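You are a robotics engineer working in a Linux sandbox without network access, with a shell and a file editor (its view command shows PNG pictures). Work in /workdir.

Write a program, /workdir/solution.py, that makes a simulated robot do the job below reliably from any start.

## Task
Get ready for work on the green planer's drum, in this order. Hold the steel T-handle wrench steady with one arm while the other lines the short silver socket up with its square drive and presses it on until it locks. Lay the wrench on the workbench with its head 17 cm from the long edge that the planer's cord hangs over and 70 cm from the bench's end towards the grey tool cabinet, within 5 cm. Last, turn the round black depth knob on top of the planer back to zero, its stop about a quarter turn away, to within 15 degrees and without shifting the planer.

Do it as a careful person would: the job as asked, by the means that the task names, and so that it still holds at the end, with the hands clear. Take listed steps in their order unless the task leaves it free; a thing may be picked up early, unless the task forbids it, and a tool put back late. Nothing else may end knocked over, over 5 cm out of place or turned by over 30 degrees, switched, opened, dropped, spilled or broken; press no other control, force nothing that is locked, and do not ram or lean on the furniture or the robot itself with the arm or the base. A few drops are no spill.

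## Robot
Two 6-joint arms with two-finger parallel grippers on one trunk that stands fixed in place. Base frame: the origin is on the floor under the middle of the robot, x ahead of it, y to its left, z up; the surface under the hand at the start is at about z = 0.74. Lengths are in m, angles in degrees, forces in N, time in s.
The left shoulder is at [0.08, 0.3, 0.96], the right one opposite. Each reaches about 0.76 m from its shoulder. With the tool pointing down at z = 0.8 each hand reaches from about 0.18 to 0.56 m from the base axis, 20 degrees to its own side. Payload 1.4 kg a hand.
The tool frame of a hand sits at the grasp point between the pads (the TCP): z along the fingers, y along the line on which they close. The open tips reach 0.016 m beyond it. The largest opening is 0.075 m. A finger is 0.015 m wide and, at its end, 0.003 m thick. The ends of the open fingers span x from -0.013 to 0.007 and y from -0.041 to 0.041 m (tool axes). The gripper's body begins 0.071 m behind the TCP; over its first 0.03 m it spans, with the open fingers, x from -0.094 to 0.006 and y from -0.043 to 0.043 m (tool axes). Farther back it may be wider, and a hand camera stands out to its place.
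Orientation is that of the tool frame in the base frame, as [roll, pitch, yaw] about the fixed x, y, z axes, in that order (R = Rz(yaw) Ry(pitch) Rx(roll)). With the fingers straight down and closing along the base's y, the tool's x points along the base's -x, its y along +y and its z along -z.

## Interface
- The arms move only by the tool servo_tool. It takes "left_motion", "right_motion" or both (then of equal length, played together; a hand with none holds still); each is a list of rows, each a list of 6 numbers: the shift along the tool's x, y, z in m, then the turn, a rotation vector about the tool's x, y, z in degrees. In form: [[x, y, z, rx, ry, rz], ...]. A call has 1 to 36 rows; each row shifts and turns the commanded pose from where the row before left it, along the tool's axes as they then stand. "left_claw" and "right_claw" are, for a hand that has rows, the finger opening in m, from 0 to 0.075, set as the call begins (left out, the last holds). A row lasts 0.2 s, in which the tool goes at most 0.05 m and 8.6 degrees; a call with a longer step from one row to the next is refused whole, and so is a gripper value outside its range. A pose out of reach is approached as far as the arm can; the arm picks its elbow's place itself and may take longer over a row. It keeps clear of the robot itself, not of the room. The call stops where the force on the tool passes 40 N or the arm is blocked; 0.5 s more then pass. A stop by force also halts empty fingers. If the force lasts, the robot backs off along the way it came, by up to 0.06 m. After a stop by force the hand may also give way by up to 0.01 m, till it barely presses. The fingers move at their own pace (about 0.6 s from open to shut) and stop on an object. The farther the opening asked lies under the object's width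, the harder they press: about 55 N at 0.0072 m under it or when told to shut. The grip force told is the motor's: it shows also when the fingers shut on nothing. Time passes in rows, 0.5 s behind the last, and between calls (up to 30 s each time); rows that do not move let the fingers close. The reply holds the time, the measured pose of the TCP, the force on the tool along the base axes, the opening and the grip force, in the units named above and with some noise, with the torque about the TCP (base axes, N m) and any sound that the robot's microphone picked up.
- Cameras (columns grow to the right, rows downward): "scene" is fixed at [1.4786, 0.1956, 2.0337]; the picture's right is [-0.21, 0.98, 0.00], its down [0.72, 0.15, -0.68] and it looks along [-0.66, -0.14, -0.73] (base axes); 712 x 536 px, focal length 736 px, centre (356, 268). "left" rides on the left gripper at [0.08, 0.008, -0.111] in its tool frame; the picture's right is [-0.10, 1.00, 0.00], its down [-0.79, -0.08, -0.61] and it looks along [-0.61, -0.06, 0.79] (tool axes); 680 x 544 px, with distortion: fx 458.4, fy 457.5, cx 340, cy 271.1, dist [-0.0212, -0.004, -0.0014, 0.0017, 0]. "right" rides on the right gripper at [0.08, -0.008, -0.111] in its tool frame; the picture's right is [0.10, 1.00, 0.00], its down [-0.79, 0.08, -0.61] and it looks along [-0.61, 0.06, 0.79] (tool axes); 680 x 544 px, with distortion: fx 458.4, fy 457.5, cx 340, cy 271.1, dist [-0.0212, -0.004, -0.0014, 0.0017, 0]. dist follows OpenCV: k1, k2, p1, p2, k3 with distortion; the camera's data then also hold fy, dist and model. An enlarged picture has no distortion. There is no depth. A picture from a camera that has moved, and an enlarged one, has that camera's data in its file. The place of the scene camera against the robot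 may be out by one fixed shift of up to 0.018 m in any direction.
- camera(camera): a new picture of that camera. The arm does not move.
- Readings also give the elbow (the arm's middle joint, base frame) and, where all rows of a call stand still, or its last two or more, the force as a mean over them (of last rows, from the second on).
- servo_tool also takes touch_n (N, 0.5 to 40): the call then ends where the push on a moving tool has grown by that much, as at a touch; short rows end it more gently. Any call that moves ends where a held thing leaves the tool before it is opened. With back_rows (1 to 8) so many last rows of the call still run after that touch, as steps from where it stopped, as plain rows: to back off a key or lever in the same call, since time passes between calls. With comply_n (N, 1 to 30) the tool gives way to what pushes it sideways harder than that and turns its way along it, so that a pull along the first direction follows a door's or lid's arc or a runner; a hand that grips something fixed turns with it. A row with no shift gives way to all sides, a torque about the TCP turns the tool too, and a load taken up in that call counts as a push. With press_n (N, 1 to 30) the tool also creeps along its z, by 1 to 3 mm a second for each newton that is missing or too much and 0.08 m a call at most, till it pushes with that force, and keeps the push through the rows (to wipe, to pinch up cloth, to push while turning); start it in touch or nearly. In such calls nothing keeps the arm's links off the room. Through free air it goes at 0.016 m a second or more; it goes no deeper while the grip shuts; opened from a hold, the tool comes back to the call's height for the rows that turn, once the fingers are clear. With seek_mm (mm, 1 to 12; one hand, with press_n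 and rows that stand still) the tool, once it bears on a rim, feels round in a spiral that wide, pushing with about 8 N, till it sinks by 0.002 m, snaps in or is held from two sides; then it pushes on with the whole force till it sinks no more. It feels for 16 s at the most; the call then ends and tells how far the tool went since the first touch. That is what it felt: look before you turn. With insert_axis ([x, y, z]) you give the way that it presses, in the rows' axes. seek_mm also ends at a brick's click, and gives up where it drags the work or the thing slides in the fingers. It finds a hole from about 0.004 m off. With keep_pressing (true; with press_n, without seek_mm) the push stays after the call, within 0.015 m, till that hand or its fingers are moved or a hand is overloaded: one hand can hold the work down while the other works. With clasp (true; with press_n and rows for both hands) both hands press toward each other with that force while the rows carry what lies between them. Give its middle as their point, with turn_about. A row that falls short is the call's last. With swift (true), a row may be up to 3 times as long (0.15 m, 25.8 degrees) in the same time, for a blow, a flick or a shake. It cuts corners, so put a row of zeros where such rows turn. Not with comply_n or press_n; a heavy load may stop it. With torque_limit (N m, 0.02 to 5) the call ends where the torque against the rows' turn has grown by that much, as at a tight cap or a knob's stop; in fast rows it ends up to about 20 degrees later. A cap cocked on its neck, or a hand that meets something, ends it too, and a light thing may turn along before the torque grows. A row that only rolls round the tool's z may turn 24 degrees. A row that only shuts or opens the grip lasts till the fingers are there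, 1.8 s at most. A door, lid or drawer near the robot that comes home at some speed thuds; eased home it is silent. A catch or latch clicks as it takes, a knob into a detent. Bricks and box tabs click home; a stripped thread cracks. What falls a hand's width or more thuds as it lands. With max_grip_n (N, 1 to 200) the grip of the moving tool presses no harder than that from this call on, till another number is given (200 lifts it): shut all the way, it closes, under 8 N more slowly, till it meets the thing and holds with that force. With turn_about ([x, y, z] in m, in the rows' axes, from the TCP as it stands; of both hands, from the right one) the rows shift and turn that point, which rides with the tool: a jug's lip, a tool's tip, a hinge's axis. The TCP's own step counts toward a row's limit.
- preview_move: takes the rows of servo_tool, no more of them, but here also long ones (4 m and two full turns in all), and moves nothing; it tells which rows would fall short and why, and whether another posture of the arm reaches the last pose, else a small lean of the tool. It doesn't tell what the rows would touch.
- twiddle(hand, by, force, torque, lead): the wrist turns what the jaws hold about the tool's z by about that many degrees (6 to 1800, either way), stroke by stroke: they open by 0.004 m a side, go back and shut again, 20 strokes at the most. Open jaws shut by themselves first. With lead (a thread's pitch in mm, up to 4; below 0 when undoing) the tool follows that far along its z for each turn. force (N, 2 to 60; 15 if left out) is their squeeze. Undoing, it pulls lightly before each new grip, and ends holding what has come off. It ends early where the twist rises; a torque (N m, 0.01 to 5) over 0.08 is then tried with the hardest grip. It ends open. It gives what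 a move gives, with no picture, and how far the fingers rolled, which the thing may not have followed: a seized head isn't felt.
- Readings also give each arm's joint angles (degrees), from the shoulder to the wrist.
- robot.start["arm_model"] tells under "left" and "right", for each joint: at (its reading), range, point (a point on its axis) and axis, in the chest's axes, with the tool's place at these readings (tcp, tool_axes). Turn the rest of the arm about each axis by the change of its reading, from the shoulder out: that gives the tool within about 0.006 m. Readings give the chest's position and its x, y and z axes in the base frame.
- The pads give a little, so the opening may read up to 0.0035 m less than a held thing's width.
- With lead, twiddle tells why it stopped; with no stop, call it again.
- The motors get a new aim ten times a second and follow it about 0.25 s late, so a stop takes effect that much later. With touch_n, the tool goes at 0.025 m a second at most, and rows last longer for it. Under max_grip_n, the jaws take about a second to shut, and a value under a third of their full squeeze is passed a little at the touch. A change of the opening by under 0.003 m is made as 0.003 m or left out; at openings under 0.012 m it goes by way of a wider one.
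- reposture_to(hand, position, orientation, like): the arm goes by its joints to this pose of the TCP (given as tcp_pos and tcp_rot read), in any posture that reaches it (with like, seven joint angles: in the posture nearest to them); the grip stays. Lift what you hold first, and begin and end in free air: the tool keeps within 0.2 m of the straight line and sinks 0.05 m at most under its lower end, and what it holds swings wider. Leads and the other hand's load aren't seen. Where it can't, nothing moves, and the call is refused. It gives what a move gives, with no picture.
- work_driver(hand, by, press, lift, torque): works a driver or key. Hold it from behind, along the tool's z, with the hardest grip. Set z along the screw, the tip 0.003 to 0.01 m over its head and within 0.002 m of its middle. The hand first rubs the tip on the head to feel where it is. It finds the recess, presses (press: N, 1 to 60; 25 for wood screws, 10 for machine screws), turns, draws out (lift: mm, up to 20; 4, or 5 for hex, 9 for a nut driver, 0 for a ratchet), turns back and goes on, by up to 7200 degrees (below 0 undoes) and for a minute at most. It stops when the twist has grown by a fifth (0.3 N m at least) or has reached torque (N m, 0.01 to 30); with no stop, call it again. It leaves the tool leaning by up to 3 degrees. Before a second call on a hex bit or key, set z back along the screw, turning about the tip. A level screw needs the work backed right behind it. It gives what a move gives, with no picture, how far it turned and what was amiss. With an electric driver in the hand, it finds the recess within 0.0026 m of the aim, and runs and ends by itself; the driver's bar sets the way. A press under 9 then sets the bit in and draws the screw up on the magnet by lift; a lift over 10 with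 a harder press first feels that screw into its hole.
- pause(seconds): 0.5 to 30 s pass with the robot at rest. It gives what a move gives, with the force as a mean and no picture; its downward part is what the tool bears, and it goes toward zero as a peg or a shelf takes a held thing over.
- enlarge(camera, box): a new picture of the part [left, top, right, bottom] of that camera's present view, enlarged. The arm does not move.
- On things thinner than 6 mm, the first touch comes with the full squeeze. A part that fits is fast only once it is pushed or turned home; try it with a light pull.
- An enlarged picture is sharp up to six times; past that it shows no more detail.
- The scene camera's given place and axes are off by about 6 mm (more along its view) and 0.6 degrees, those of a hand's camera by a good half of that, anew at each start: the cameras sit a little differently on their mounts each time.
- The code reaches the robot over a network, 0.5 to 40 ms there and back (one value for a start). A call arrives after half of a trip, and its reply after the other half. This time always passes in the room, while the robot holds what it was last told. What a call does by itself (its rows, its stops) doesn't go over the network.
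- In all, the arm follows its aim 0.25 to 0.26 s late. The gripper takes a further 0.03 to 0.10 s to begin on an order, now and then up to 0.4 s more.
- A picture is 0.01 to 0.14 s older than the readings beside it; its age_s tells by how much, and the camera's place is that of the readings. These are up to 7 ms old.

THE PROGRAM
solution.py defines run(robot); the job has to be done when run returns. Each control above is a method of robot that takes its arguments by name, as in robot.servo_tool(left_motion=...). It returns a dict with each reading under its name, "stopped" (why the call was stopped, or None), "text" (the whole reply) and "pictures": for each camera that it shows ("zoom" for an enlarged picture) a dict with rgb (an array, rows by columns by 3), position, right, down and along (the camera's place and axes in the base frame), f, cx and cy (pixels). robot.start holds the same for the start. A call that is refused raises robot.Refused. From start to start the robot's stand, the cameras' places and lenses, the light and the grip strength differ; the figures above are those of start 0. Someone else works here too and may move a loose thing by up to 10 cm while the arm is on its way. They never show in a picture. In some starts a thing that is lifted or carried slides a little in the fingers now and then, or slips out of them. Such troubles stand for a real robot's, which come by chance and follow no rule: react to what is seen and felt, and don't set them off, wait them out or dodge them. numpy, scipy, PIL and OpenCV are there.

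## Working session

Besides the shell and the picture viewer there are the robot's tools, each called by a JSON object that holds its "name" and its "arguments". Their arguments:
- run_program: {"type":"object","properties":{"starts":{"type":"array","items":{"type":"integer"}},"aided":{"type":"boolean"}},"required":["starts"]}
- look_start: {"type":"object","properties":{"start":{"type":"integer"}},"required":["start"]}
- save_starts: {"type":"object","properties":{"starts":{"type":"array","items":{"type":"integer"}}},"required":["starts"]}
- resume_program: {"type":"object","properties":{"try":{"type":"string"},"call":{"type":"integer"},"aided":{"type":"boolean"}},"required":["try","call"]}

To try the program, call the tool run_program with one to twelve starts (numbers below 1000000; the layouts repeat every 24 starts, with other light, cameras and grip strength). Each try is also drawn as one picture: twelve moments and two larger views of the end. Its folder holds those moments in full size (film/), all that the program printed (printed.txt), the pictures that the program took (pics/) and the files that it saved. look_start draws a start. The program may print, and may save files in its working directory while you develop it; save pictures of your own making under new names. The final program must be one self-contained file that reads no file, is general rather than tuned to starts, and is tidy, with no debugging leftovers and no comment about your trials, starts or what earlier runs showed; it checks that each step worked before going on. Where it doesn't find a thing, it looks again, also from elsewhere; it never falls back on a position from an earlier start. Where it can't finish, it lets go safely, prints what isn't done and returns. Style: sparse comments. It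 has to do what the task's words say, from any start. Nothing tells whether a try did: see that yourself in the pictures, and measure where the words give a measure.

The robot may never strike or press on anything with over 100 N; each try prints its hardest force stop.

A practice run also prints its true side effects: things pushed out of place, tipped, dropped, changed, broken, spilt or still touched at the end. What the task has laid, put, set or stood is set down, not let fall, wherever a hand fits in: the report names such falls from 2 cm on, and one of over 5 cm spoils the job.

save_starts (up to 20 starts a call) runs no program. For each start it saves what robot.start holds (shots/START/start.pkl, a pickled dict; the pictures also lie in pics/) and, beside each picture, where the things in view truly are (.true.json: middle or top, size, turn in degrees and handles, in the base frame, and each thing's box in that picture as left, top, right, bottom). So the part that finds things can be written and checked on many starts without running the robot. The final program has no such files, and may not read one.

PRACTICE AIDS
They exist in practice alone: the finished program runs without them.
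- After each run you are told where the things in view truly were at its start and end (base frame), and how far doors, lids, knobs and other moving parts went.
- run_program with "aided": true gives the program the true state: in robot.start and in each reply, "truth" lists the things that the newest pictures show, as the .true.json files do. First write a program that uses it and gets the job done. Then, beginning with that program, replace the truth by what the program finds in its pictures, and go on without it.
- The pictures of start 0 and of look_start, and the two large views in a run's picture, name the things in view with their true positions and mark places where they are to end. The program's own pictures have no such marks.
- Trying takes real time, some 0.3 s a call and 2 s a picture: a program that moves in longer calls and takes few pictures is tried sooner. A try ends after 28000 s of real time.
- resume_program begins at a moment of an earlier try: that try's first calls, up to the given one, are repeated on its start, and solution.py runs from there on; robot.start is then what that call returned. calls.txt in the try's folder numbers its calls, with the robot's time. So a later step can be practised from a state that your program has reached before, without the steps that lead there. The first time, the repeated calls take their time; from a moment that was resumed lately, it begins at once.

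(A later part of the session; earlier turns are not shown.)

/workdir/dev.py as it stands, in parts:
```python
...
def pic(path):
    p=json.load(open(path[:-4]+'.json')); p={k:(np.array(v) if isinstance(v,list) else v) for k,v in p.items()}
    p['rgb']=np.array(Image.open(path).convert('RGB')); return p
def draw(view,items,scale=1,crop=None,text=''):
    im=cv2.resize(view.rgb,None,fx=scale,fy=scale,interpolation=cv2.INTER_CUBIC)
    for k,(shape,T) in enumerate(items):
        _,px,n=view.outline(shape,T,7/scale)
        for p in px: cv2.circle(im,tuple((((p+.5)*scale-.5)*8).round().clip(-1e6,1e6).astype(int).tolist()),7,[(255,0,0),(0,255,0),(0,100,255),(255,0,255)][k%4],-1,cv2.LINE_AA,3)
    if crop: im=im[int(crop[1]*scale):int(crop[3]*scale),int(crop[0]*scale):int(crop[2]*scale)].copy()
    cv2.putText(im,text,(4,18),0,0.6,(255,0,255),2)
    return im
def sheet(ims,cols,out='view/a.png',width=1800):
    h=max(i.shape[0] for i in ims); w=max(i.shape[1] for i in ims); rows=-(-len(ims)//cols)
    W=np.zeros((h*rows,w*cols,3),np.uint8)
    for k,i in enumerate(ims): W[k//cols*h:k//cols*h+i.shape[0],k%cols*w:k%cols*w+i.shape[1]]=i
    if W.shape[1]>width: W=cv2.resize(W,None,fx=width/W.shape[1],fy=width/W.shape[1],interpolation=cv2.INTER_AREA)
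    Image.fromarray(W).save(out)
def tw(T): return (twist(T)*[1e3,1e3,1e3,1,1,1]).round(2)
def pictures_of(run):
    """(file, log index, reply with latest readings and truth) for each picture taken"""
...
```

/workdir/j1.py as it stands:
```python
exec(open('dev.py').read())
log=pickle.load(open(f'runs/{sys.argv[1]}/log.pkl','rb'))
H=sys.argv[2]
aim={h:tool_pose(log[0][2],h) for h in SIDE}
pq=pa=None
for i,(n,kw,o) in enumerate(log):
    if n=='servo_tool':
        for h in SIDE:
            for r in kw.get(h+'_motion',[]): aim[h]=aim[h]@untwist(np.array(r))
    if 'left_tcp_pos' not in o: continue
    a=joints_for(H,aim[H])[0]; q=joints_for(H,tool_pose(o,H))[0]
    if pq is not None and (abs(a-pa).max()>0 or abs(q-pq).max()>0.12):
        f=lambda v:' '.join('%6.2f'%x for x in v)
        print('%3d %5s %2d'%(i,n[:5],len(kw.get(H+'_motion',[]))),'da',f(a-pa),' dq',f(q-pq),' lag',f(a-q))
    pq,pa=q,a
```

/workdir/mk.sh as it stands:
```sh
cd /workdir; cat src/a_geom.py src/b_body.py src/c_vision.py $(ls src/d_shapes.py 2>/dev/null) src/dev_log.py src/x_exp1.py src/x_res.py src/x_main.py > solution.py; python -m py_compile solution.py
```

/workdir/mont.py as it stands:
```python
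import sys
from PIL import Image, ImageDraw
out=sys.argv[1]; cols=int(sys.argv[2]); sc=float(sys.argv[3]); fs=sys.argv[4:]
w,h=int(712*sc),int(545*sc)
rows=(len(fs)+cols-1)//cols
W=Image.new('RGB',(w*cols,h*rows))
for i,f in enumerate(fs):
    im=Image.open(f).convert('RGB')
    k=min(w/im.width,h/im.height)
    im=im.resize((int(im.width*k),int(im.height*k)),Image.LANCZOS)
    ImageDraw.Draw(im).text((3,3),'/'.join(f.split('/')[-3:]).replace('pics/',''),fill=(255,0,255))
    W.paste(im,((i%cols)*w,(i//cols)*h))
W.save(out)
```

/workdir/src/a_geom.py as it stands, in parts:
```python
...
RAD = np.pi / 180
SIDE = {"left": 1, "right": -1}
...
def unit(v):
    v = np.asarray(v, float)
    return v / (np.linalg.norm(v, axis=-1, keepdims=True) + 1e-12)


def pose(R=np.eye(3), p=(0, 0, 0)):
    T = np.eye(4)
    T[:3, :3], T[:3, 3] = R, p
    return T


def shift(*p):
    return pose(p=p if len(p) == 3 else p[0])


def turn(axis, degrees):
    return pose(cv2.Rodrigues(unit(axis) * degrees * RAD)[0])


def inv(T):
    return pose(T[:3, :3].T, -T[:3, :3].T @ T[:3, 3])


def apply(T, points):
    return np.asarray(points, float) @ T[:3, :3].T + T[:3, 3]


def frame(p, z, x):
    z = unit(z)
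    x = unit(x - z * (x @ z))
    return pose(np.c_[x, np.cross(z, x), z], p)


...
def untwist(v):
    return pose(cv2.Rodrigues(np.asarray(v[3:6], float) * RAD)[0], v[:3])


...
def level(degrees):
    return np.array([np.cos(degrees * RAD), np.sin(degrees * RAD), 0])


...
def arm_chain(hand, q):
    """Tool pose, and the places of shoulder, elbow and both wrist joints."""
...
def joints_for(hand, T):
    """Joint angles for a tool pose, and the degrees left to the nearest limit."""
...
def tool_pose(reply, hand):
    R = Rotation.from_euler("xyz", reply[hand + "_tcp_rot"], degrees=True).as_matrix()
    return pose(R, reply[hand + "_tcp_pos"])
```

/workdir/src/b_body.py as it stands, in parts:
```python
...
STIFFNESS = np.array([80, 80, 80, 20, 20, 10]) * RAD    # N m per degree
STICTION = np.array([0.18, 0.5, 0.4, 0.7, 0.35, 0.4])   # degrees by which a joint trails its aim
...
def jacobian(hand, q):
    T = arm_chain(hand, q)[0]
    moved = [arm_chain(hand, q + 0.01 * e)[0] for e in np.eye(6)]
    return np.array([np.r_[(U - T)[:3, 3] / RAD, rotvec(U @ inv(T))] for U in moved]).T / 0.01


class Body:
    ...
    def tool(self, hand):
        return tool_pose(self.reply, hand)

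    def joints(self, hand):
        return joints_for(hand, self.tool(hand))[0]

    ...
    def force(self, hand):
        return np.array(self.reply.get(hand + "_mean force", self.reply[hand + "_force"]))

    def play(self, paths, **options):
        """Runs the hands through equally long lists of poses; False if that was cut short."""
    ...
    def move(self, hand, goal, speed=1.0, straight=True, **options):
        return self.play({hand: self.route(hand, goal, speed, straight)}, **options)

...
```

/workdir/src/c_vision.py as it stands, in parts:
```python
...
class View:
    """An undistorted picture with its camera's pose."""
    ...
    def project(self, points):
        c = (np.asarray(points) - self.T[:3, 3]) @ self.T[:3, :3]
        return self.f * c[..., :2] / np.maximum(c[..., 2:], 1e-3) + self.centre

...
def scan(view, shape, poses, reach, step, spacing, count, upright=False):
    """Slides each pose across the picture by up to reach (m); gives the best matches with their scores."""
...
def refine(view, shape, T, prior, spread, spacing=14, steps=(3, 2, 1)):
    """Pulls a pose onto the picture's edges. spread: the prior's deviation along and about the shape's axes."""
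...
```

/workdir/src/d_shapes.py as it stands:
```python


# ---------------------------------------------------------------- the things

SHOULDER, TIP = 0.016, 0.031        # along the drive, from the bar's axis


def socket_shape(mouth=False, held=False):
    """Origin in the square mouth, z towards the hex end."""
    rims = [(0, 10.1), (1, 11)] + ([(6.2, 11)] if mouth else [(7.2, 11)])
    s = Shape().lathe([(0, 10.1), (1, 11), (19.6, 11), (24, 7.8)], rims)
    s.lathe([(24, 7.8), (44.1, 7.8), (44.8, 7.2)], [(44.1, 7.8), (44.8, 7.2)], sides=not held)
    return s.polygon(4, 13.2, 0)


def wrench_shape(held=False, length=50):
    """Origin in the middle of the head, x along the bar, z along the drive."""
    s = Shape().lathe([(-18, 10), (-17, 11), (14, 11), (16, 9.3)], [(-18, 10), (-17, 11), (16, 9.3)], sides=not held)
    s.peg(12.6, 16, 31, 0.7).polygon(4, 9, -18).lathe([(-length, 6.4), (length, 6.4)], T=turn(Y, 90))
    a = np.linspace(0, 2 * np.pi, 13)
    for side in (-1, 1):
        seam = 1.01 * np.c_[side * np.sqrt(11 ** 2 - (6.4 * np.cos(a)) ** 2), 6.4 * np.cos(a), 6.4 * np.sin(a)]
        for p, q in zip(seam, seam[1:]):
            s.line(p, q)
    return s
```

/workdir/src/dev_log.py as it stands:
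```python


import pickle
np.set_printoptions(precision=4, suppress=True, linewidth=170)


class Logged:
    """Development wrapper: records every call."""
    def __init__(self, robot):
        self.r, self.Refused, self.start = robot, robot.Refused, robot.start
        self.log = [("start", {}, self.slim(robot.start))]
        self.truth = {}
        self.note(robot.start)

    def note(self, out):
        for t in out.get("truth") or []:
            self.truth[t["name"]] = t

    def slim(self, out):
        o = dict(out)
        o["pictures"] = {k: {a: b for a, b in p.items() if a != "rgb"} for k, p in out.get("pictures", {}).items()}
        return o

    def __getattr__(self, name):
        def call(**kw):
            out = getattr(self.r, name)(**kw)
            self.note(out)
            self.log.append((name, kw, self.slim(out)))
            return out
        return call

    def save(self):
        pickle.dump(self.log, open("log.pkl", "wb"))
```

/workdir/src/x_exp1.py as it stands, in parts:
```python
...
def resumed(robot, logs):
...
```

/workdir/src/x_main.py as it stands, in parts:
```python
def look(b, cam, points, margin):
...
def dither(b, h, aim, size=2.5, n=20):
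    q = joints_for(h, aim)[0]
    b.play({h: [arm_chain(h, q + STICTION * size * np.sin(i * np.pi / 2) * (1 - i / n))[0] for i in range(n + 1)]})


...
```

View /workdir/view/a.png

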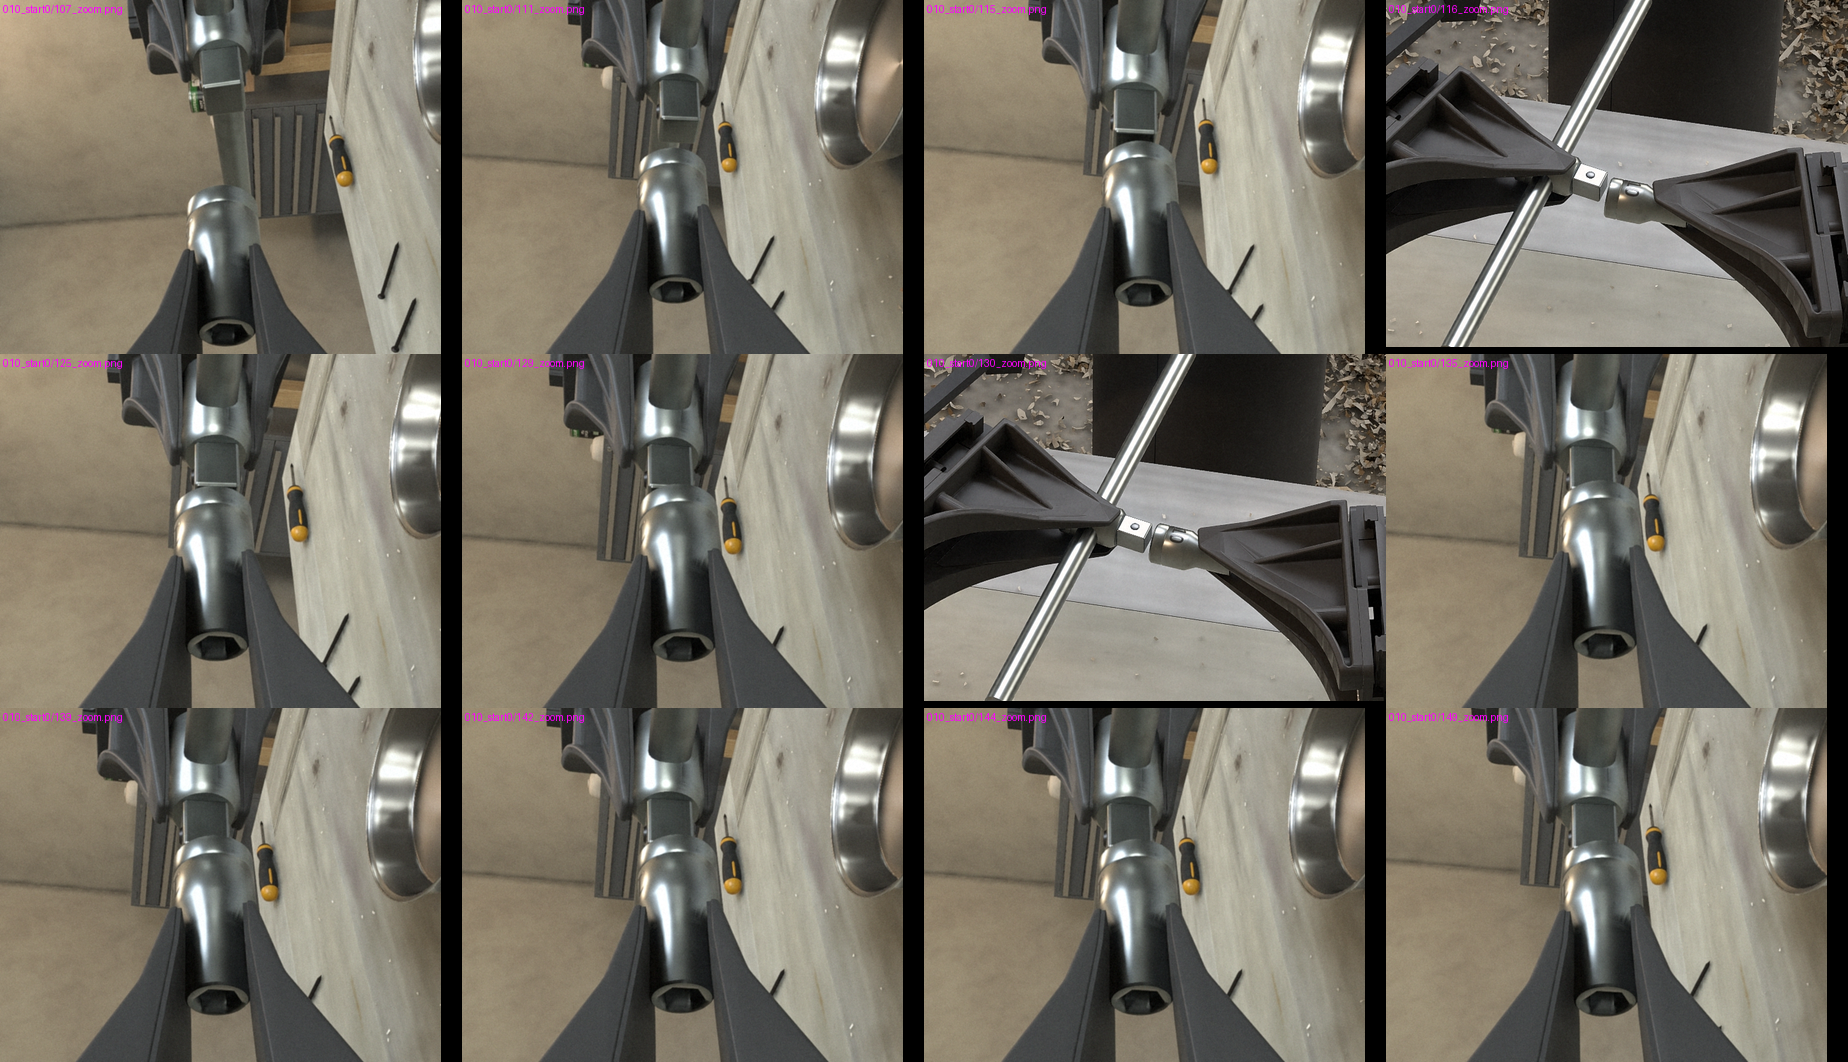

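```bash
cd /workdir; export OMP_NUM_THREADS=1 OPENBLAS_NUM_THREADS=1; cat > g5.py <<'E'
exec(open('dev.py').read())
cv2.setNumThreads(1)
def truthW(tr):
    b=np.array(tr['t-handle bar']['axis']); c=np.array(tr['t-handle bar']['centre']); h=np.array(tr['sliding t-handle']['centre']); t=tr['sliding t-handle']['tilt']
    side=unit(np.cross(Z,b)); side*=np.sign(side@(h-c))
    return frame(c,side*np.sin(t*RAD)+Z*np.cos(t*RAD),b)
def find(v, shape, T0, reach, turns, spread, k=4):
    c = scan(v, shape, [T0 @ t for t in turns], reach, k, 3 * k, 8)
    return max([refine(v, shape, T, pose(T0[:3, :3], T[:3, 3]), spread, steps=(k, 2, 1), spacing=3 * k) for s, T in c], key=lambda f: f.score)
WR, SO = wrench_shape(True), socket_shape(held=True)
GW = turn(Y, 15) @ shift(0, 0, 0.021)
GS = turn(Y, 25) @ shift(0, 0, 0.042) @ turn(X, 180)
TURNS = [turn(Y, a) @ turn(X, c) @ turn(Z, e) for a in (-5, 0, 5) for c in (-5, 0, 5) for e in (-4, 4)]
if __name__=='__main__':
  ims=[]
  for f,i,cam,st,tr in pictures_of('010_start0'):
    n=int(os.path.basename(f)[:3])
    if n not in (125,126,129,130,139,142): continue
    v=View(pic(f)); W0=tool_pose(st,'right')@GW; S0=tool_pose(st,'left')@GS@shift(-.0157,0,.005)@turn(Z,-11)
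    k=4 if cam=='left' else 2
    fw=find(v,WR,W0,0.03,TURNS,[.008]*3+[4]*3,k); fs=find(v,SO,S0,0.01 if cam=='left' else 0.03,TURNS,[.005]*3+[4,4,.01],k)
    print(n,tw(inv(fw.T)@fs.T),fw.score,fs.score)
    c=v.project(fs.T[:3,3]); 
    ims.append(draw(v,[(WR,fw.T),(SO,fs.T)],scale=1.5 if cam=='left' else 3,crop=[c[0]-150,0,c[0]+150,540] if cam=='left' else [c[0]-130,c[1]-110,c[0]+100,c[1]+90],text=str(n)))
  sheet([ims[i] for i in (0,2,4,5)],4,width=2000); sheet([ims[i] for i in (1,3)],2,out='view/b.png')
E
python g5.py
```

```text
125 [ 5.2  11.88 11.14 -2.22 -9.93 -1.89] 0.28171303416038873 0.28307673749748524
126 [-7.71  9.03 37.2   4.06 -0.26 -0.51] 0.4875298122937373 0.30069612782770694
129 [-21.97 -10.52  14.62  -5.64   5.06   5.96] 0.2861146960290775 0.35726216467908867
130 [-8.53  4.2  36.3   3.1   1.96  2.65] 0.4929148395579525 0.2501736427755544
139 [11.05 -3.19 -8.65 -2.07 -1.63 -4.08] 0.2873947526681625 0.3517672156904874
142 [ -1.3  -17.63  20.01  -2.55   4.22   2.39] 0.3464505528521149 0.37175102702737445
```

View /workdir/view/a.png

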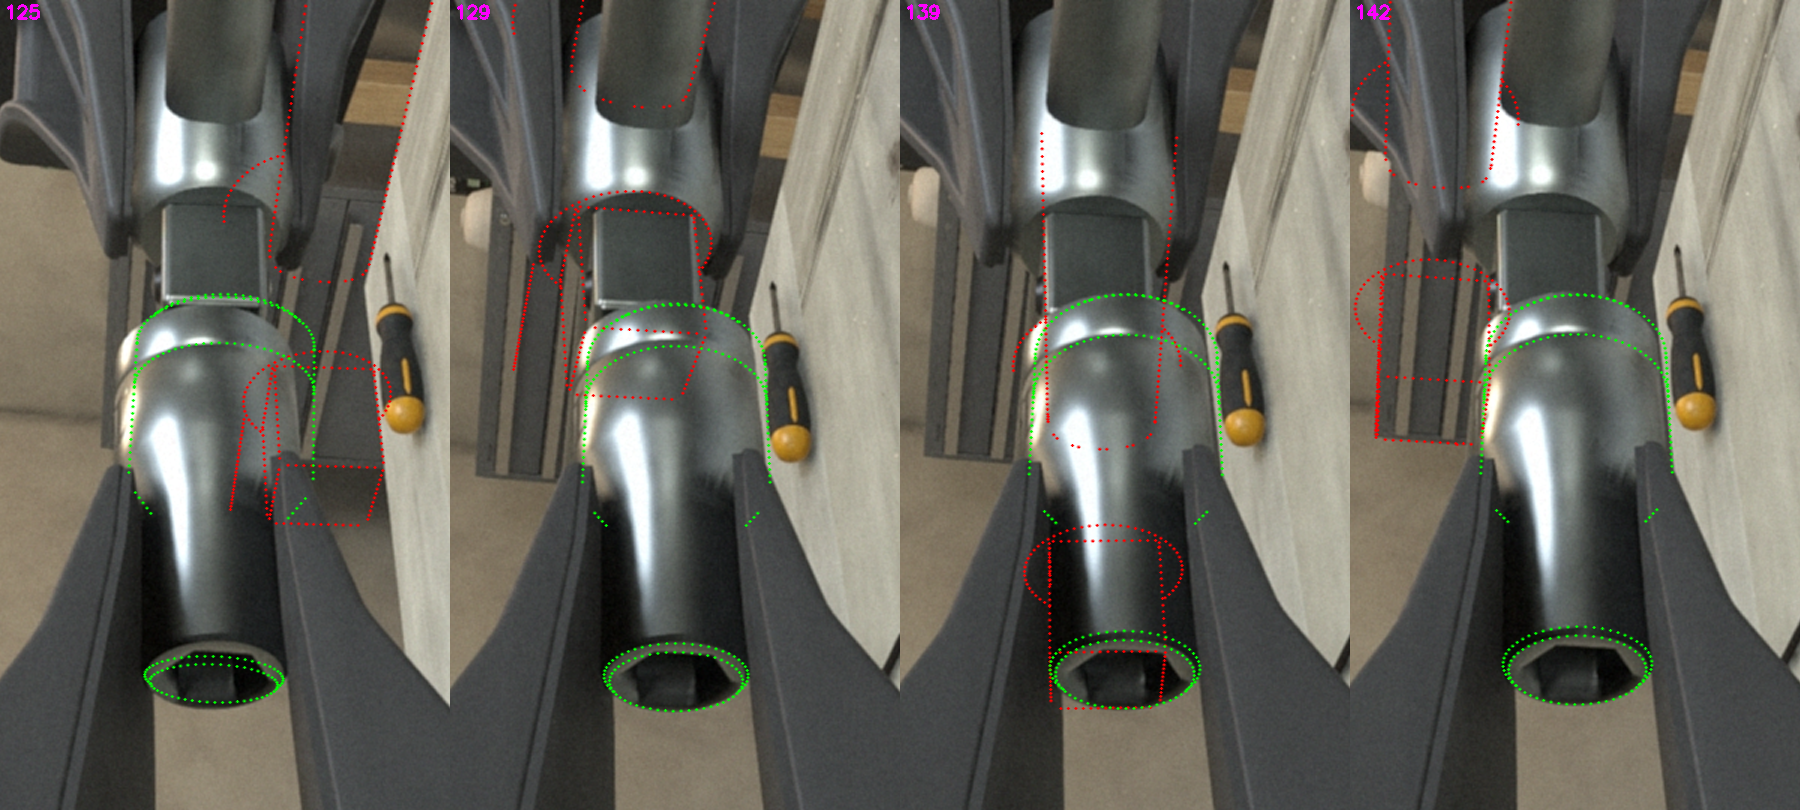

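View /workdir/view/b.png

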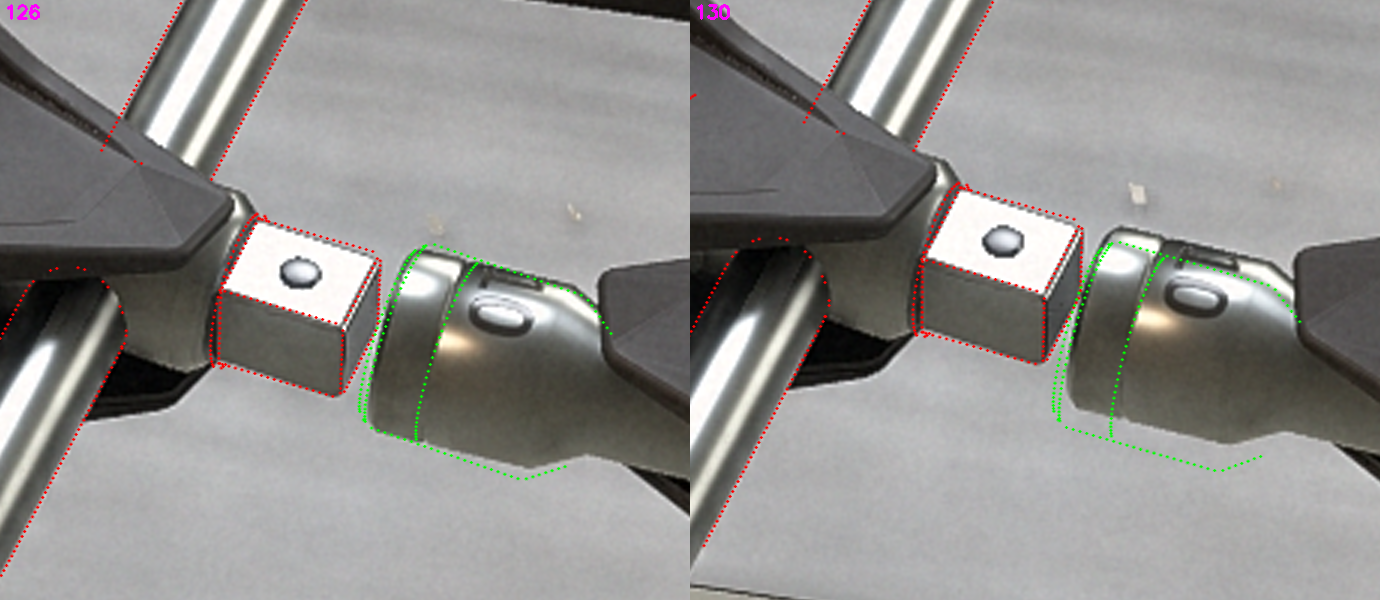

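```bash
cd /workdir; cat runs/010_start0/calls.txt | sed -n '84,112p' | tr '\n' ';'; python - <<'E'
s=open('src/x_main.py').read()
head=s.split('def main(robot):')[0]
open('src/x_res.py','a').write(head)
open('src/x_main.py','w').write('''
def main(robot):
    b = resumed(robot, [('006_start0', 86), ('010_start0', 17)])
    rng = np.random.default_rng(1)
    S_in = GS @ shift(-0.0157, 0, 0.0046) @ turn(Y, 2) @ turn(Z, -11)
    rel0 = untwist([-0.0002, 0.0002, 0.0352, 1.0, 2.0, -2.8])
    W_in = inv(b.tool('right')) @ b.tool('left') @ S_in @ inv(rel0)
    rel = lambda: inv(b.tool('right') @ W_in) @ b.tool('left') @ S_in
    W = b.tool('right') @ W_in
    A0 = b.aim['left']
    # roll correction
    A0 = W @ turn(Z, 2.0) @ inv(W) @ A0
    def circle(centre, radii, depths, per=8):
        qs = [joints_for('left', shift(W[:3, :3] @ (np.r_[centre + r * level(360 * i / per)[:2], -d])) @ A0)[0] for i, (r, d) in enumerate(zip(radii, depths))]
        v = np.gradient(qs, axis=0)
        qs = qs + STICTION * np.tanh(v / 0.03)
        b.play({'left': [arm_chain('left', q)[0] for q in qs]})
    for k in range(10):
        c = rng.uniform(-0.0015, 0.0015, 2) if k else np.zeros(2)
        b.move('left', shift(W[:3, :3] @ np.r_[c, 0.002]) @ A0, speed=0.5)
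        dither(b, 'left', b.aim['left'], 2, 12)
        print(k, 'c', c * 1000, 'before', tw(rel()))
        n = 36
        circle(c, np.linspace(0.003, 0.0005, n), np.minimum(np.linspace(0, 0.03, n), 0.012))
        print('      after', tw(rel()), b.force('left'), b.force('right'))
        if k < 4:
            look(b, 'scene', [apply(W, [0, 0, 0.03])], 0.04)
        b.move('left', shift(W[:3, :3] @ np.r_[c, 0.008]) @ A0, speed=0.3)
''')
E
sh mk.sh
```

```text
84 88.4 s servo_tool;85 89.2 s servo_tool;86 90.2 s pause;87 90.9 s servo_tool;88 95.7 s servo_tool;89 100.4 s servo_tool;90 100.4 s enlarge;91 102.3 s servo_tool;92 107.0 s servo_tool;93 107.1 s enlarge;94 107.9 s servo_tool;95 112.6 s servo_tool;96 112.6 s enlarge;97 112.7 s enlarge;98 114.0 s servo_tool;99 118.8 s servo_tool;100 118.8 s enlarge;101 118.9 s enlarge;102 120.0 s servo_tool;103 124.8 s servo_tool;104 124.8 s enlarge;105 124.9 s enlarge;106 126.2 s servo_tool;107 130.9 s servo_tool;108 130.9 s enlarge;109 131.0 s enlarge;110 132.9 s servo_tool;111 132.9 s enlarge;112 134.5 s servo_tool;
```

{"name": "resume_program", "arguments": {"try": "010_start0", "call": 103, "aided": true}}

```text
start 0: the program ran to its end; ended at 253 s after 44 calls; force stops 0; side effects: t handle is still touched; socket is still touched; picture: runs/011_start0/film.png
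truly, at the start (base frame, m): sliding t-handle middle [0.543, -0.157, 0.781], turned -45.0 degrees; workbench middle top [0.55, 0.03, 0.74], turned -90.0 degrees; planer depth knob middle [0.633, 0.222, 0.814], turned to 90.0 degrees (shut 0.0, open 240.0); ten millimetre socket middle [0.47, -0.3, 0.762], turned -90.0 degrees; try square middle [0.381, 0.384, 0.744], turned 48.0 degrees; t-handle bar middle [0.543, -0.154, 0.788], slid to -0.0 (shut 0.115, open -0.111); steel parts dish middle [0.55, -0.15, 0.761], turned -90.0 degrees; electric planer middle [0.624, 0.358, 0.813], turned -89.0 degrees; planer front shoe middle [0.633, 0.228, 0.744], slid to 0.0007 (shut 0.0, open 0.002); wax tin lid middle [0.55, -0.65, 0.767], turned -90.0 degrees; wax tin middle [0.55, -0.65, 0.755], turned -90.0 degrees; clamp bolt middle [0.698, 0.049, 0.745], turned -64.0 degrees
truly, at the end (base frame, m): sliding t-handle middle [0.479, 0.007, 0.924], turned -12.0 degrees; workbench middle top [0.55, 0.03, 0.74], turned -90.0 degrees; planer depth knob middle [0.633, 0.222, 0.814], turned to 89.9 degrees (shut 0.0, open 240.0); t-handle bar middle [0.476, 0.001, 0.924], slid to 0.0003 (shut 0.115, open -0.111); ten millimetre socket middle [0.486, 0.063, 0.923], turned -1.0 degrees; steel parts dish middle [0.556, -0.149, 0.761], turned -86.0 degrees; planer front shoe middle [0.633, 0.227, 0.744], slid to 0.0007 (shut 0.0, open 0.002); clamp bolt middle [0.698, 0.049, 0.745], turned -64.0 degrees; second clamp plate middle [0.632, 0.284, 0.785], turned 91.0 degrees; planer drum middle [0.632, 0.29, 0.765], turned to 3.1 degrees (shut 0.0, open 360.0); try square middle [0.383, 0.386, 0.744], turned 48.0 degrees; electric planer middle [0.624, 0.358, 0.813], turned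 -89.0 degrees
truly, parts that move: planer depth knob turns from 0 (shut) to 240 (open) degrees: 90 at the start, 89.9 to 90 on the way, 89.9 at the end; t-handle bar slides from 115 (shut) to -111 (open) mm: -0 at the start, -0 to 0.3 on the way, 0.3 at the end; planer front shoe slides from 0 (shut) to 2 (open) mm: 0.7 at the start, 0.7 to 0.7 on the way, 0.7 at the end; planer drum turns from 0 (shut) to 360 (open) degrees: 1.8 at the start, 1.8 to 3.1 on the way, 3.1 at the end; planer trigger slides from 0 (shut) to 7 (open) mm: -0 at the start, -0 to -0 on the way, -0 at the end
[(np.float64(0.003037763572566987), np.float64(0.773399487669727)), (np.float64(0.022236727134055435), np.float64(4.294225852253626))]
0 c [0. 0.] before [ 0.04 -2.29 37.07  1.    1.95 -0.61]
      after [-0.08  0.96 29.41  1.06  3.35 -0.59] [-4.2  2.3  0.5] [ 0.8 -1.1 -3.4]
1 c [0.0355 1.3514] before [ 2.96  2.12 37.7   1.06  2.47 -0.99]
      after [ 2.97  0.2  24.67  1.21  2.56  0.17] [-3.4  0.5  0.6] [ 1.2  0.1 -2.6]
2 c [-1.0675  1.3459] before [ 1.4   2.65 37.19  1.24  2.5  -0.72]
      after [ 0.42  0.79 29.69  1.01  3.13 -0.1 ] [-3.7  2.3  0.8] [ 1.6 -0.6 -3.4]
3 c [-0.5645 -0.23  ] before [ 2.14  1.62 39.06  1.16  2.79 -0.92]
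      after [ 2.65 -0.1  25.12  0.96  2.85 -0.18] [-3.9  1.5  0.6] [ 1.1 -0.2 -3.1]
4 c [ 0.9831 -0.2724] before [ 3.92 -0.13 37.41  1.02  2.58 -0.74]
      after [ 2.83 -0.21 24.96  0.93  2.66 -0.07] [-1.8  0.7  0. ] [ 0.1 -0.3 -2.9]
5 c [ 0.1488 -1.4173] before [ 2.08 -0.14 37.76  0.86  2.27 -0.68]
      after [ 1.77 -3.37 29.74  1.    3.54  0.03] [-1.5  3.1 -1.6] [ 0.8 -0.9 -2.6]
6 c [0.7605 0.1144] before [ 3.65  0.03 37.69  1.01  2.78 -0.81]
      after [ 3.67 -0.18 27.07  0.83  3.03 -0.52] [-2.4  1.3  0.7] [ 0.8 -1.3 -3.2]
7 c [-0.5108  0.8653] before [ 2.5   0.91 36.99  0.98  2.87 -0.91]
      after [ 2.83 -0.39 24.54  1.13  2.59  0.11] [-3.3  2.3  1.1] [ 1.8 -0.3 -2.9]
8 c [-0.5904 -0.1395] before [ 2.42 -1.45 36.03  0.85  2.45 -0.53]
      after [ 1.38 -1.56 29.28  0.83  3.82 -0.12] [-3.   3.4  0.2] [ 0.5 -1.8 -3.6]
9 c [-1.0979 -0.2907] before [ 1.24  0.2  38.34  0.98  2.97 -0.92]
      after [ 1.35 -1.05 29.46  1.02  3.76 -0.42] [-3.1  3.   1.5] [ 0.6 -1.6 -3.9]
```

```bash
cd /workdir; python mont.py view/a.png 2 1 $(ls runs/011_start0/pics/*zoom.png | tail -4); grep -n enlarge runs/011_start0/calls.txt | tail -4; python j1.py 011_start0 left | head -20
```

```text
107:107 136.5 s enlarge
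112:112 149.4 s enlarge
117:117 162.2 s enlarge
122:122 175.0 s enlarge
  1 servo  1 da   0.28  -0.82  -0.01   3.31   0.37   0.52  dq   0.08  -0.04   0.03   2.63   0.36   0.08  lag   0.20  -0.78  -0.05   0.68   0.01   0.44
  2 servo 13 da   0.00   0.00  -0.00  -0.00  -0.00   0.00  dq   0.18  -0.39  -0.07   0.47   0.07   0.42  lag   0.02  -0.40   0.02   0.21  -0.06   0.02
  3 servo 36 da  -1.94   0.31  -0.21   0.12  -1.96  -0.32  dq  -1.42  -0.67   0.35  -0.04  -2.32  -0.48  lag  -0.50   0.58  -0.53   0.37   0.30   0.19
  5 servo  3 da   2.76  -0.23   0.05   0.09   2.78   0.47  dq   1.89   0.12  -0.24  -0.33   2.83  -0.07  lag   0.38   0.24  -0.24   0.79   0.25   0.73
  6 servo  1 da  -0.81  -0.34   0.19   0.01  -0.81  -0.15  dq  -0.41  -0.28   0.04   0.77  -0.48   0.69  lag  -0.02   0.18  -0.09   0.02  -0.08  -0.11
  7 servo 13 da   0.00   0.00  -0.00  -0.00  -0.00   0.00  dq  -0.17   0.19   0.09  -0.60  -0.19  -0.41  lag   0.15  -0.01  -0.18   0.63   0.11   0.30
  8 servo 36 da  -1.94   0.31  -0.21   0.12  -1.96  -0.32  dq  -1.74  -0.16   0.32   0.41  -1.77  -0.41  lag  -0.05   0.47  -0.71   0.34  -0.08   0.39
 10 servo  3 da   2.76  -0.23   0.05   0.10   2.78   0.47  dq   2.34  -0.07  -0.47   0.29   1.99   0.52  lag   0.38   0.31  -0.19   0.14   0.71   0.34
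 11 servo  1 da  -0.83   0.05  -0.15  -0.04  -0.83  -0.15  dq  -0.34   0.02  -0.08   0.03  -0.14  -0.02  lag  -0.11   0.34  -0.27   0.06   0.02   0.21
 12 servo 13 da  -0.00   0.00  -0.00  -0.00  -0.00   0.00  dq  -0.23   0.25   0.04  -0.89  -0.16  -0.47  lag   0.11   0.10  -0.30   0.95   0.18   0.68
 13 servo 36 da  -1.94   0.31  -0.21   0.12  -1.96  -0.32  dq  -1.29  -0.14  -0.24   1.52  -1.60   0.54  lag  -0.53   0.54  -0.28  -0.45  -0.18  -0.18
 15 servo  3 da   2.76  -0.23   0.05   0.09   2.77   0.47  dq   1.95   0.01   0.02  -0.80   2.28  -0.17  lag   0.27   0.30  -0.25   0.44   0.32   0.45
 16 servo  1 da  -0.82   0.14   0.28  -0.56  -0.82  -0.15  dq  -0.39   0.08  -0.03  -0.39  -0.31  -0.02  lag  -0.17   0.36   0.05   0.27  -0.19   0.33
 17 servo 13 da  -0.00   0.00  -0.00  -0.00  -0.00   0.00  dq  -0.12   0.24   0.21  -0.49  -0.32  -0.15  lag  -0.04   0.13  -0.16   0.76   0.13   0.47
 18 servo 36 da  -1.94   0.31  -0.21   0.13  -1.96  -0.32  dq  -1.96  -0.06   0.28   0.62  -1.88  -0.05  lag  -0.02   0.50  -0.65   0.27   0.05   0.21
 20 servo  3 da   2.76  -0.23   0.05   0.09   2.78   0.47  dq   2.37   0.09  -0.37  -0.21   2.30  -0.01  lag   0.37   0.18  -0.23   0.58   0.52   0.69
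 21 servo  1 da  -0.80  -0.27   0.60  -0.47  -0.80  -0.15  dq  -0.33  -0.03  -0.03  -0.27  -0.25  -0.01  lag  -0.10  -0.06   0.39   0.38  -0.03   0.55
 22 servo 13 da  -0.00   0.00  -0.00  -0.00  -0.00   0.00  dq  -0.23   0.22   0.52  -0.46  -0.11   0.06  lag   0.13  -0.27  -0.13   0.84   0.08   0.50
 23 servo 36 da  -1.95   0.31  -0.21   0.12  -1.97  -0.32  dq  -1.80  -0.48   0.42   0.59  -2.04  -0.05  lag  -0.02   0.52  -0.76   0.37   0.15   0.23
 24 servo  3 da   2.77  -0.23   0.05   0.10   2.79   0.47  dq   2.51   0.04  -0.35   0.18   2.67   0.23  lag   0.24   0.25  -0.35   0.29   0.27   0.46
```

View /workdir/view/a.png

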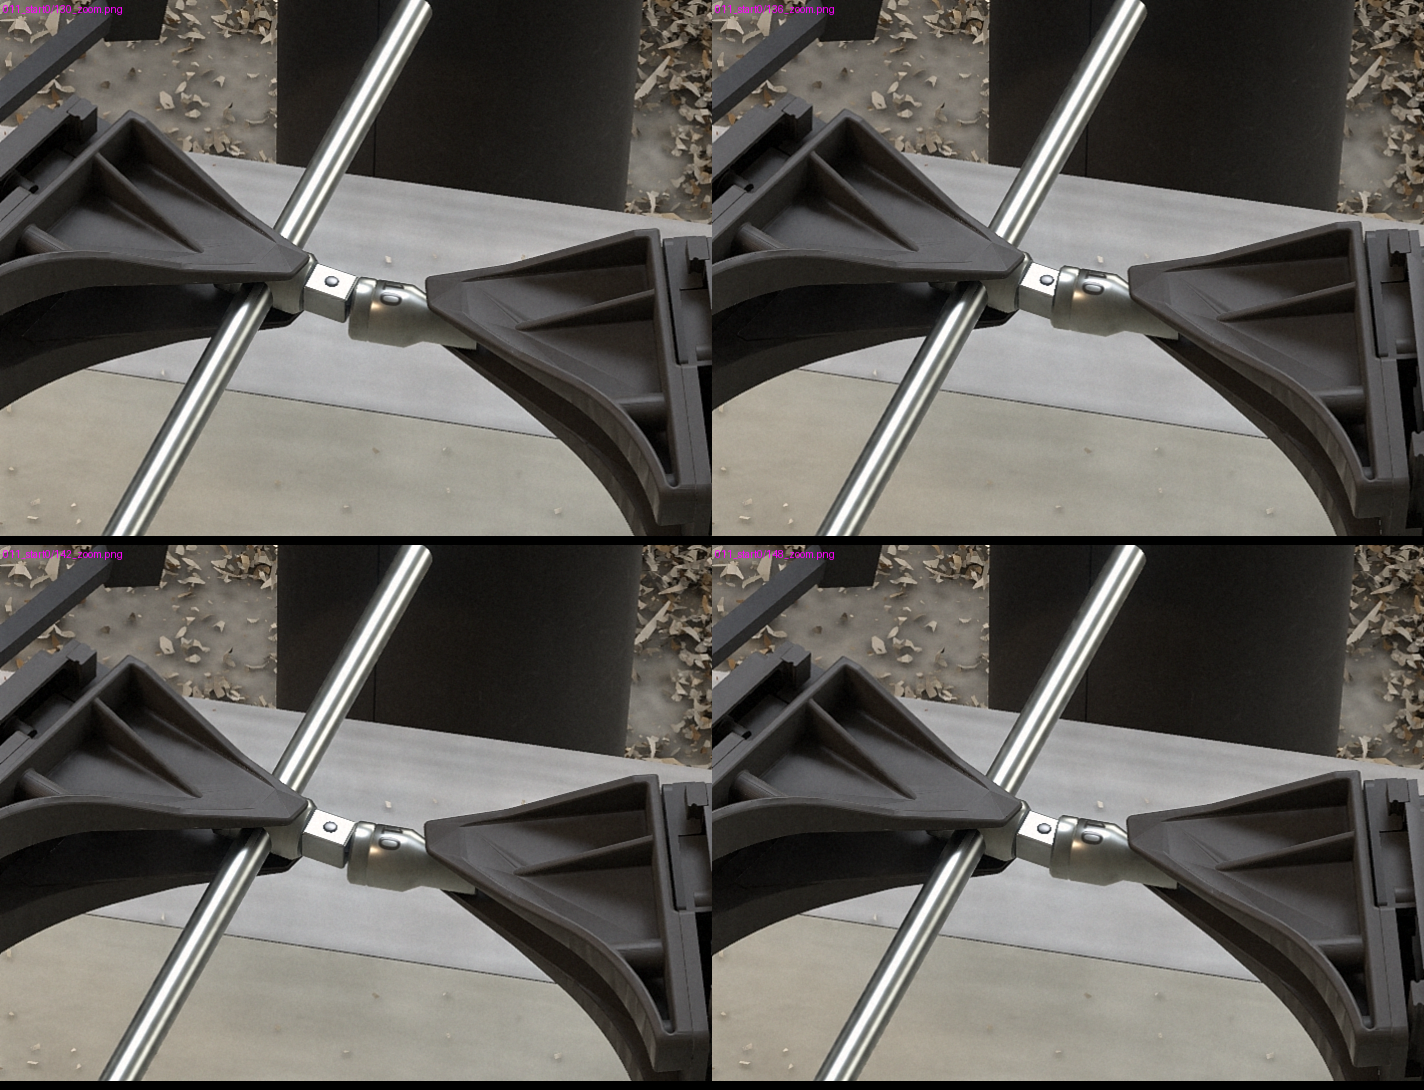

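```bash
cd /workdir; cat > src/x_main.py <<'E'

def main(robot):
    b = resumed(robot, [('006_start0', 86), ('010_start0', 17), ('011_start0', 8)])
    S_in = GS @ shift(-0.0157, 0, 0.0046) @ turn(Y, 2) @ turn(Z, -11)
    rel0 = shift(0, 0, 0.026)
    W_in = inv(b.tool('right')) @ b.tool('left') @ S_in @ inv(rel0)
    rel = lambda: inv(b.tool('right') @ W_in) @ b.tool('left') @ S_in
    W = b.tool('right') @ W_in
    def pics():
        Wn = b.tool('right') @ W_in
        look(b, 'left', [apply(Wn, [0, 0, 0]), apply(Wn, [0, 0, 0.065])], 0.018)
        look(b, 'scene', [apply(Wn, [0, 0, 0.03])], 0.04)
    pics()
    q0 = {h: joints_for(h, b.aim[h])[0] for h in SIDE}
    m0 = {h: b.joints(h) for h in SIDE}
    per = {}
    for h in SIDE:
        F = -SIDE[h] * W[:3, 2]
        M = np.cross(apply(W, [0, 0, 0.03]) - b.tool(h)[:3, 3], F)
        per[h] = jacobian(h, b.joints(h)).T @ np.r_[F, M] / STIFFNESS
    print(per)
    last = 0
    for F in (4, 8, 12, 16, 20, 24, 28, 32, 0, -4, -8, 0):
        n = int(abs(F - last) / 1.0)
        ok = b.play({h: [arm_chain(h, q0[h] + per[h] * f)[0] for f in np.linspace(last, F, n + 1)[1:]] for h in SIDE})
        last = F
        print(F, tw(rel()), 'W', tw(inv(W) @ b.tool('right') @ W_in), b.force('left'), b.force('right'))
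        t = b.reply['text']
        print('    ', {k: v for k, v in b.reply.items() if not k.startswith(('left', 'right', 'chest')) and k not in ('text', 'truth', 'pictures')}, (b.joints('left') - m0['left']).round(2))
        if 'click' in t or 'sound' in t: print(t)
        if F in (16, 32, -8) or not ok: pics()
        if not ok: break
    pics()
    print(t)
E
sh mk.sh
```

```text
(no output)
```

{"name": "resume_program", "arguments": {"try": "011_start0", "call": 111, "aided": true}}

```text
start 0: the program ran to its end; ended at 172 s after 22 calls; force stops 0; side effects: t handle is still touched; socket is still touched; picture: runs/012_start0/film.png
truly, at the start (base frame, m): sliding t-handle middle [0.543, -0.157, 0.781], turned -45.0 degrees; workbench middle top [0.55, 0.03, 0.74], turned -90.0 degrees; planer depth knob middle [0.633, 0.222, 0.814], turned to 90.0 degrees (shut 0.0, open 240.0); ten millimetre socket middle [0.47, -0.3, 0.762], turned -90.0 degrees; try square middle [0.381, 0.384, 0.744], turned 48.0 degrees; t-handle bar middle [0.543, -0.154, 0.788], slid to -0.0 (shut 0.115, open -0.111); steel parts dish middle [0.55, -0.15, 0.761], turned -90.0 degrees; electric planer middle [0.624, 0.358, 0.813], turned -89.0 degrees; planer front shoe middle [0.633, 0.228, 0.744], slid to 0.0007 (shut 0.0, open 0.002); wax tin lid middle [0.55, -0.65, 0.767], turned -90.0 degrees; wax tin middle [0.55, -0.65, 0.755], turned -90.0 degrees; clamp bolt middle [0.698, 0.049, 0.745], turned -64.0 degrees
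truly, at the end (base frame, m): sliding t-handle middle [0.473, 0.01, 0.924], turned -7.0 degrees; workbench middle top [0.55, 0.03, 0.74], turned -90.0 degrees; planer depth knob middle [0.633, 0.222, 0.814], turned to 89.9 degrees (shut 0.0, open 240.0); t-handle bar middle [0.47, 0.003, 0.924], slid to 0.0002 (shut 0.115, open -0.111); ten millimetre socket middle [0.477, 0.04, 0.923], turned -7.0 degrees; steel parts dish middle [0.556, -0.149, 0.761], turned -86.0 degrees; clamp bolt middle [0.698, 0.049, 0.745], turned -64.0 degrees; planer front shoe middle [0.633, 0.227, 0.744], slid to 0.0007 (shut 0.0, open 0.002); second clamp plate middle [0.632, 0.284, 0.785], turned 91.0 degrees; planer drum middle [0.632, 0.29, 0.765], turned to 2.4 degrees (shut 0.0, open 360.0); try square middle [0.383, 0.385, 0.744], turned 48.0 degrees; planer trigger middle [0.63, 0.367, 0.842], slid to -0.0 (shut 0.0, open 0.007); electric planer middle [0.624, 0.358, 0.813], turned -89.0 degrees
truly, parts that move: planer depth knob turns from 0 (shut) to 240 (open) degrees: 90 at the start, 89.9 to 90 on the way, 89.9 at the end; t-handle bar slides from 115 (shut) to -111 (open) mm: -0 at the start, -0 to 0.2 on the way, 0.2 at the end; planer front shoe slides from 0 (shut) to 2 (open) mm: 0.7 at the start, 0.7 to 0.7 on the way, 0.7 at the end; planer drum turns from 0 (shut) to 360 (open) degrees: 2.1 at the start, 2.1 to 2.4 on the way, 2.4 at the end; planer trigger slides from 0 (shut) to 7 (open) mm: -0 at the start, -0 to -0 on the way, -0 at the end
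-2.9 -13.4  -1.7]
     {'stopped': None, 'time_s': 154.8} [-0.73  0.14 -0.35 -0.05  0.06 -0.44]
20 [-0.46 -0.35 15.01 -0.44 -1.36  1.03] W [ 2.4  -0.89  3.79  0.43  0.36 -0.43] [ 3.8 16.6 -2.3] [ -2.4 -16.3  -5.1]
     {'stopped': None, 'time_s': 156.2} [-0.91  0.16 -0.47  0.86  0.13  0.01]
24 [-0.33 -0.8  13.45 -0.53 -1.78  0.81] W [ 2.99 -0.76  4.3   0.36  0.45 -0.56] [ 0.4 21.  -0.7] [ -1.5 -18.9  -4.8]
     {'stopped': None, 'time_s': 157.6} [-1.03  0.18 -0.58  0.99  0.3   0.45]
28 [-0.95 -0.39 10.85 -0.5  -2.08  0.39] W [ 3.88 -0.93  5.29  0.38  0.67 -0.25] [ 2.6 24.5 -2. ] [ -2.1 -21.8  -3. ]
     {'stopped': None, 'time_s': 158.9} [-1.25  0.23 -0.58  0.65  0.17  0.28]
32 [-0.96 -0.95 -1.62 -0.43 -4.85  0.29] W [ 9.91 -1.22  9.2   0.46  1.88 -0.12] [ 5.4 25.3 -3.3] [ -3.2 -24.9  -3.1]
     {'stopped': None, 'time_s': 160.2, 'heard': 'snap'} [-2.31  0.48 -0.59 -0.05  0.67 -0.14]
0 [ 0.03 -0.34 16.03 -0.61 -2.59  0.33] W [ 3.71 -1.44  2.    0.42  0.96 -0.37] [-2.  -2.1 -1.8] [ 0.6  2.1 -1.8]
     {'stopped': None, 'time_s': 167.2} [-0.98  0.27 -0.53  0.64  0.63  0.57]
-4 [ 0.32 -0.5  18.03 -0.23 -2.18  0.22] W [ 2.69 -0.58  1.12  0.17  0.78 -0.22] [-1.9 -6.4  0.4] [ 1.8  4.4 -4. ]
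     {'stopped': None, 'time_s': 168.6} [-0.83  0.29 -0.52  0.32  0.56  0.2 ]
-8 [-0.12 -0.67 19.87 -0.27 -1.89  0.11] W [ 2.42 -0.5   0.75  0.17  0.68 -0.21] [-1.9 -9.  -0.6] [ 1.6  8.4 -3.8]
     {'stopped': None, 'time_s': 169.9} [-0.65  0.31 -0.52  0.3   0.55  0.3 ]
0 [-0.08 -0.7  16.04 -0.1  -2.39 -0.06] W [ 3.16 -0.13  2.04  0.04  0.69 -0.14] [-1.2 -1.9 -0.7] [ 0.   1.6 -3.1]
     {'stopped': None, 'time_s': 172.1} [-0.96  0.43 -0.8   0.22  0.72  0.17]
time_s: 172.1
left_tcp_pos: [0.4627, 0.0595, 0.9311]
left_tcp_rot: [-91.2, -12.5, -168.5]
left_force: [-1.2, -1.9, -0.7]
left_ft_torque: [0.12, 0.07, -0.06]
left_grip_width: 0.0146
left_finger_force: 55.3
left_joint angles: [9.4, 46.1, 0.0, 115.5, -68.2, 20.7, 99.4]
left_elbow: [0.2669, 0.265, 1.1431]
right_tcp_pos: [0.4644, 0.0042, 0.9371]
right_tcp_rot: [89.2, 1.0, 155.3]
right_force: [0.0, 1.6, -3.1]
right_ft_torque: [-0.13, 0.01, 0.01]
right_grip_width: 0.0205
right_finger_force: 54.7
right_joint angles: [19.7, 42.9, 0.0, 121.2, -75.2, 44.4, 89.7]
right_elbow: [0.248, -0.2328, 1.1532]
left joints allow a turn about the tool's z of: [210.0, -20.0]
right joints allow a turn about the tool's z of: [20.0, -190.0]
chest position: [0.0002, -0.0, 0.9599]
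chest axes: [[1.0, 0.0, -0.0001], [0.0, 1.0, 0.0], [0.0001, 0.0, 1.0]]
```

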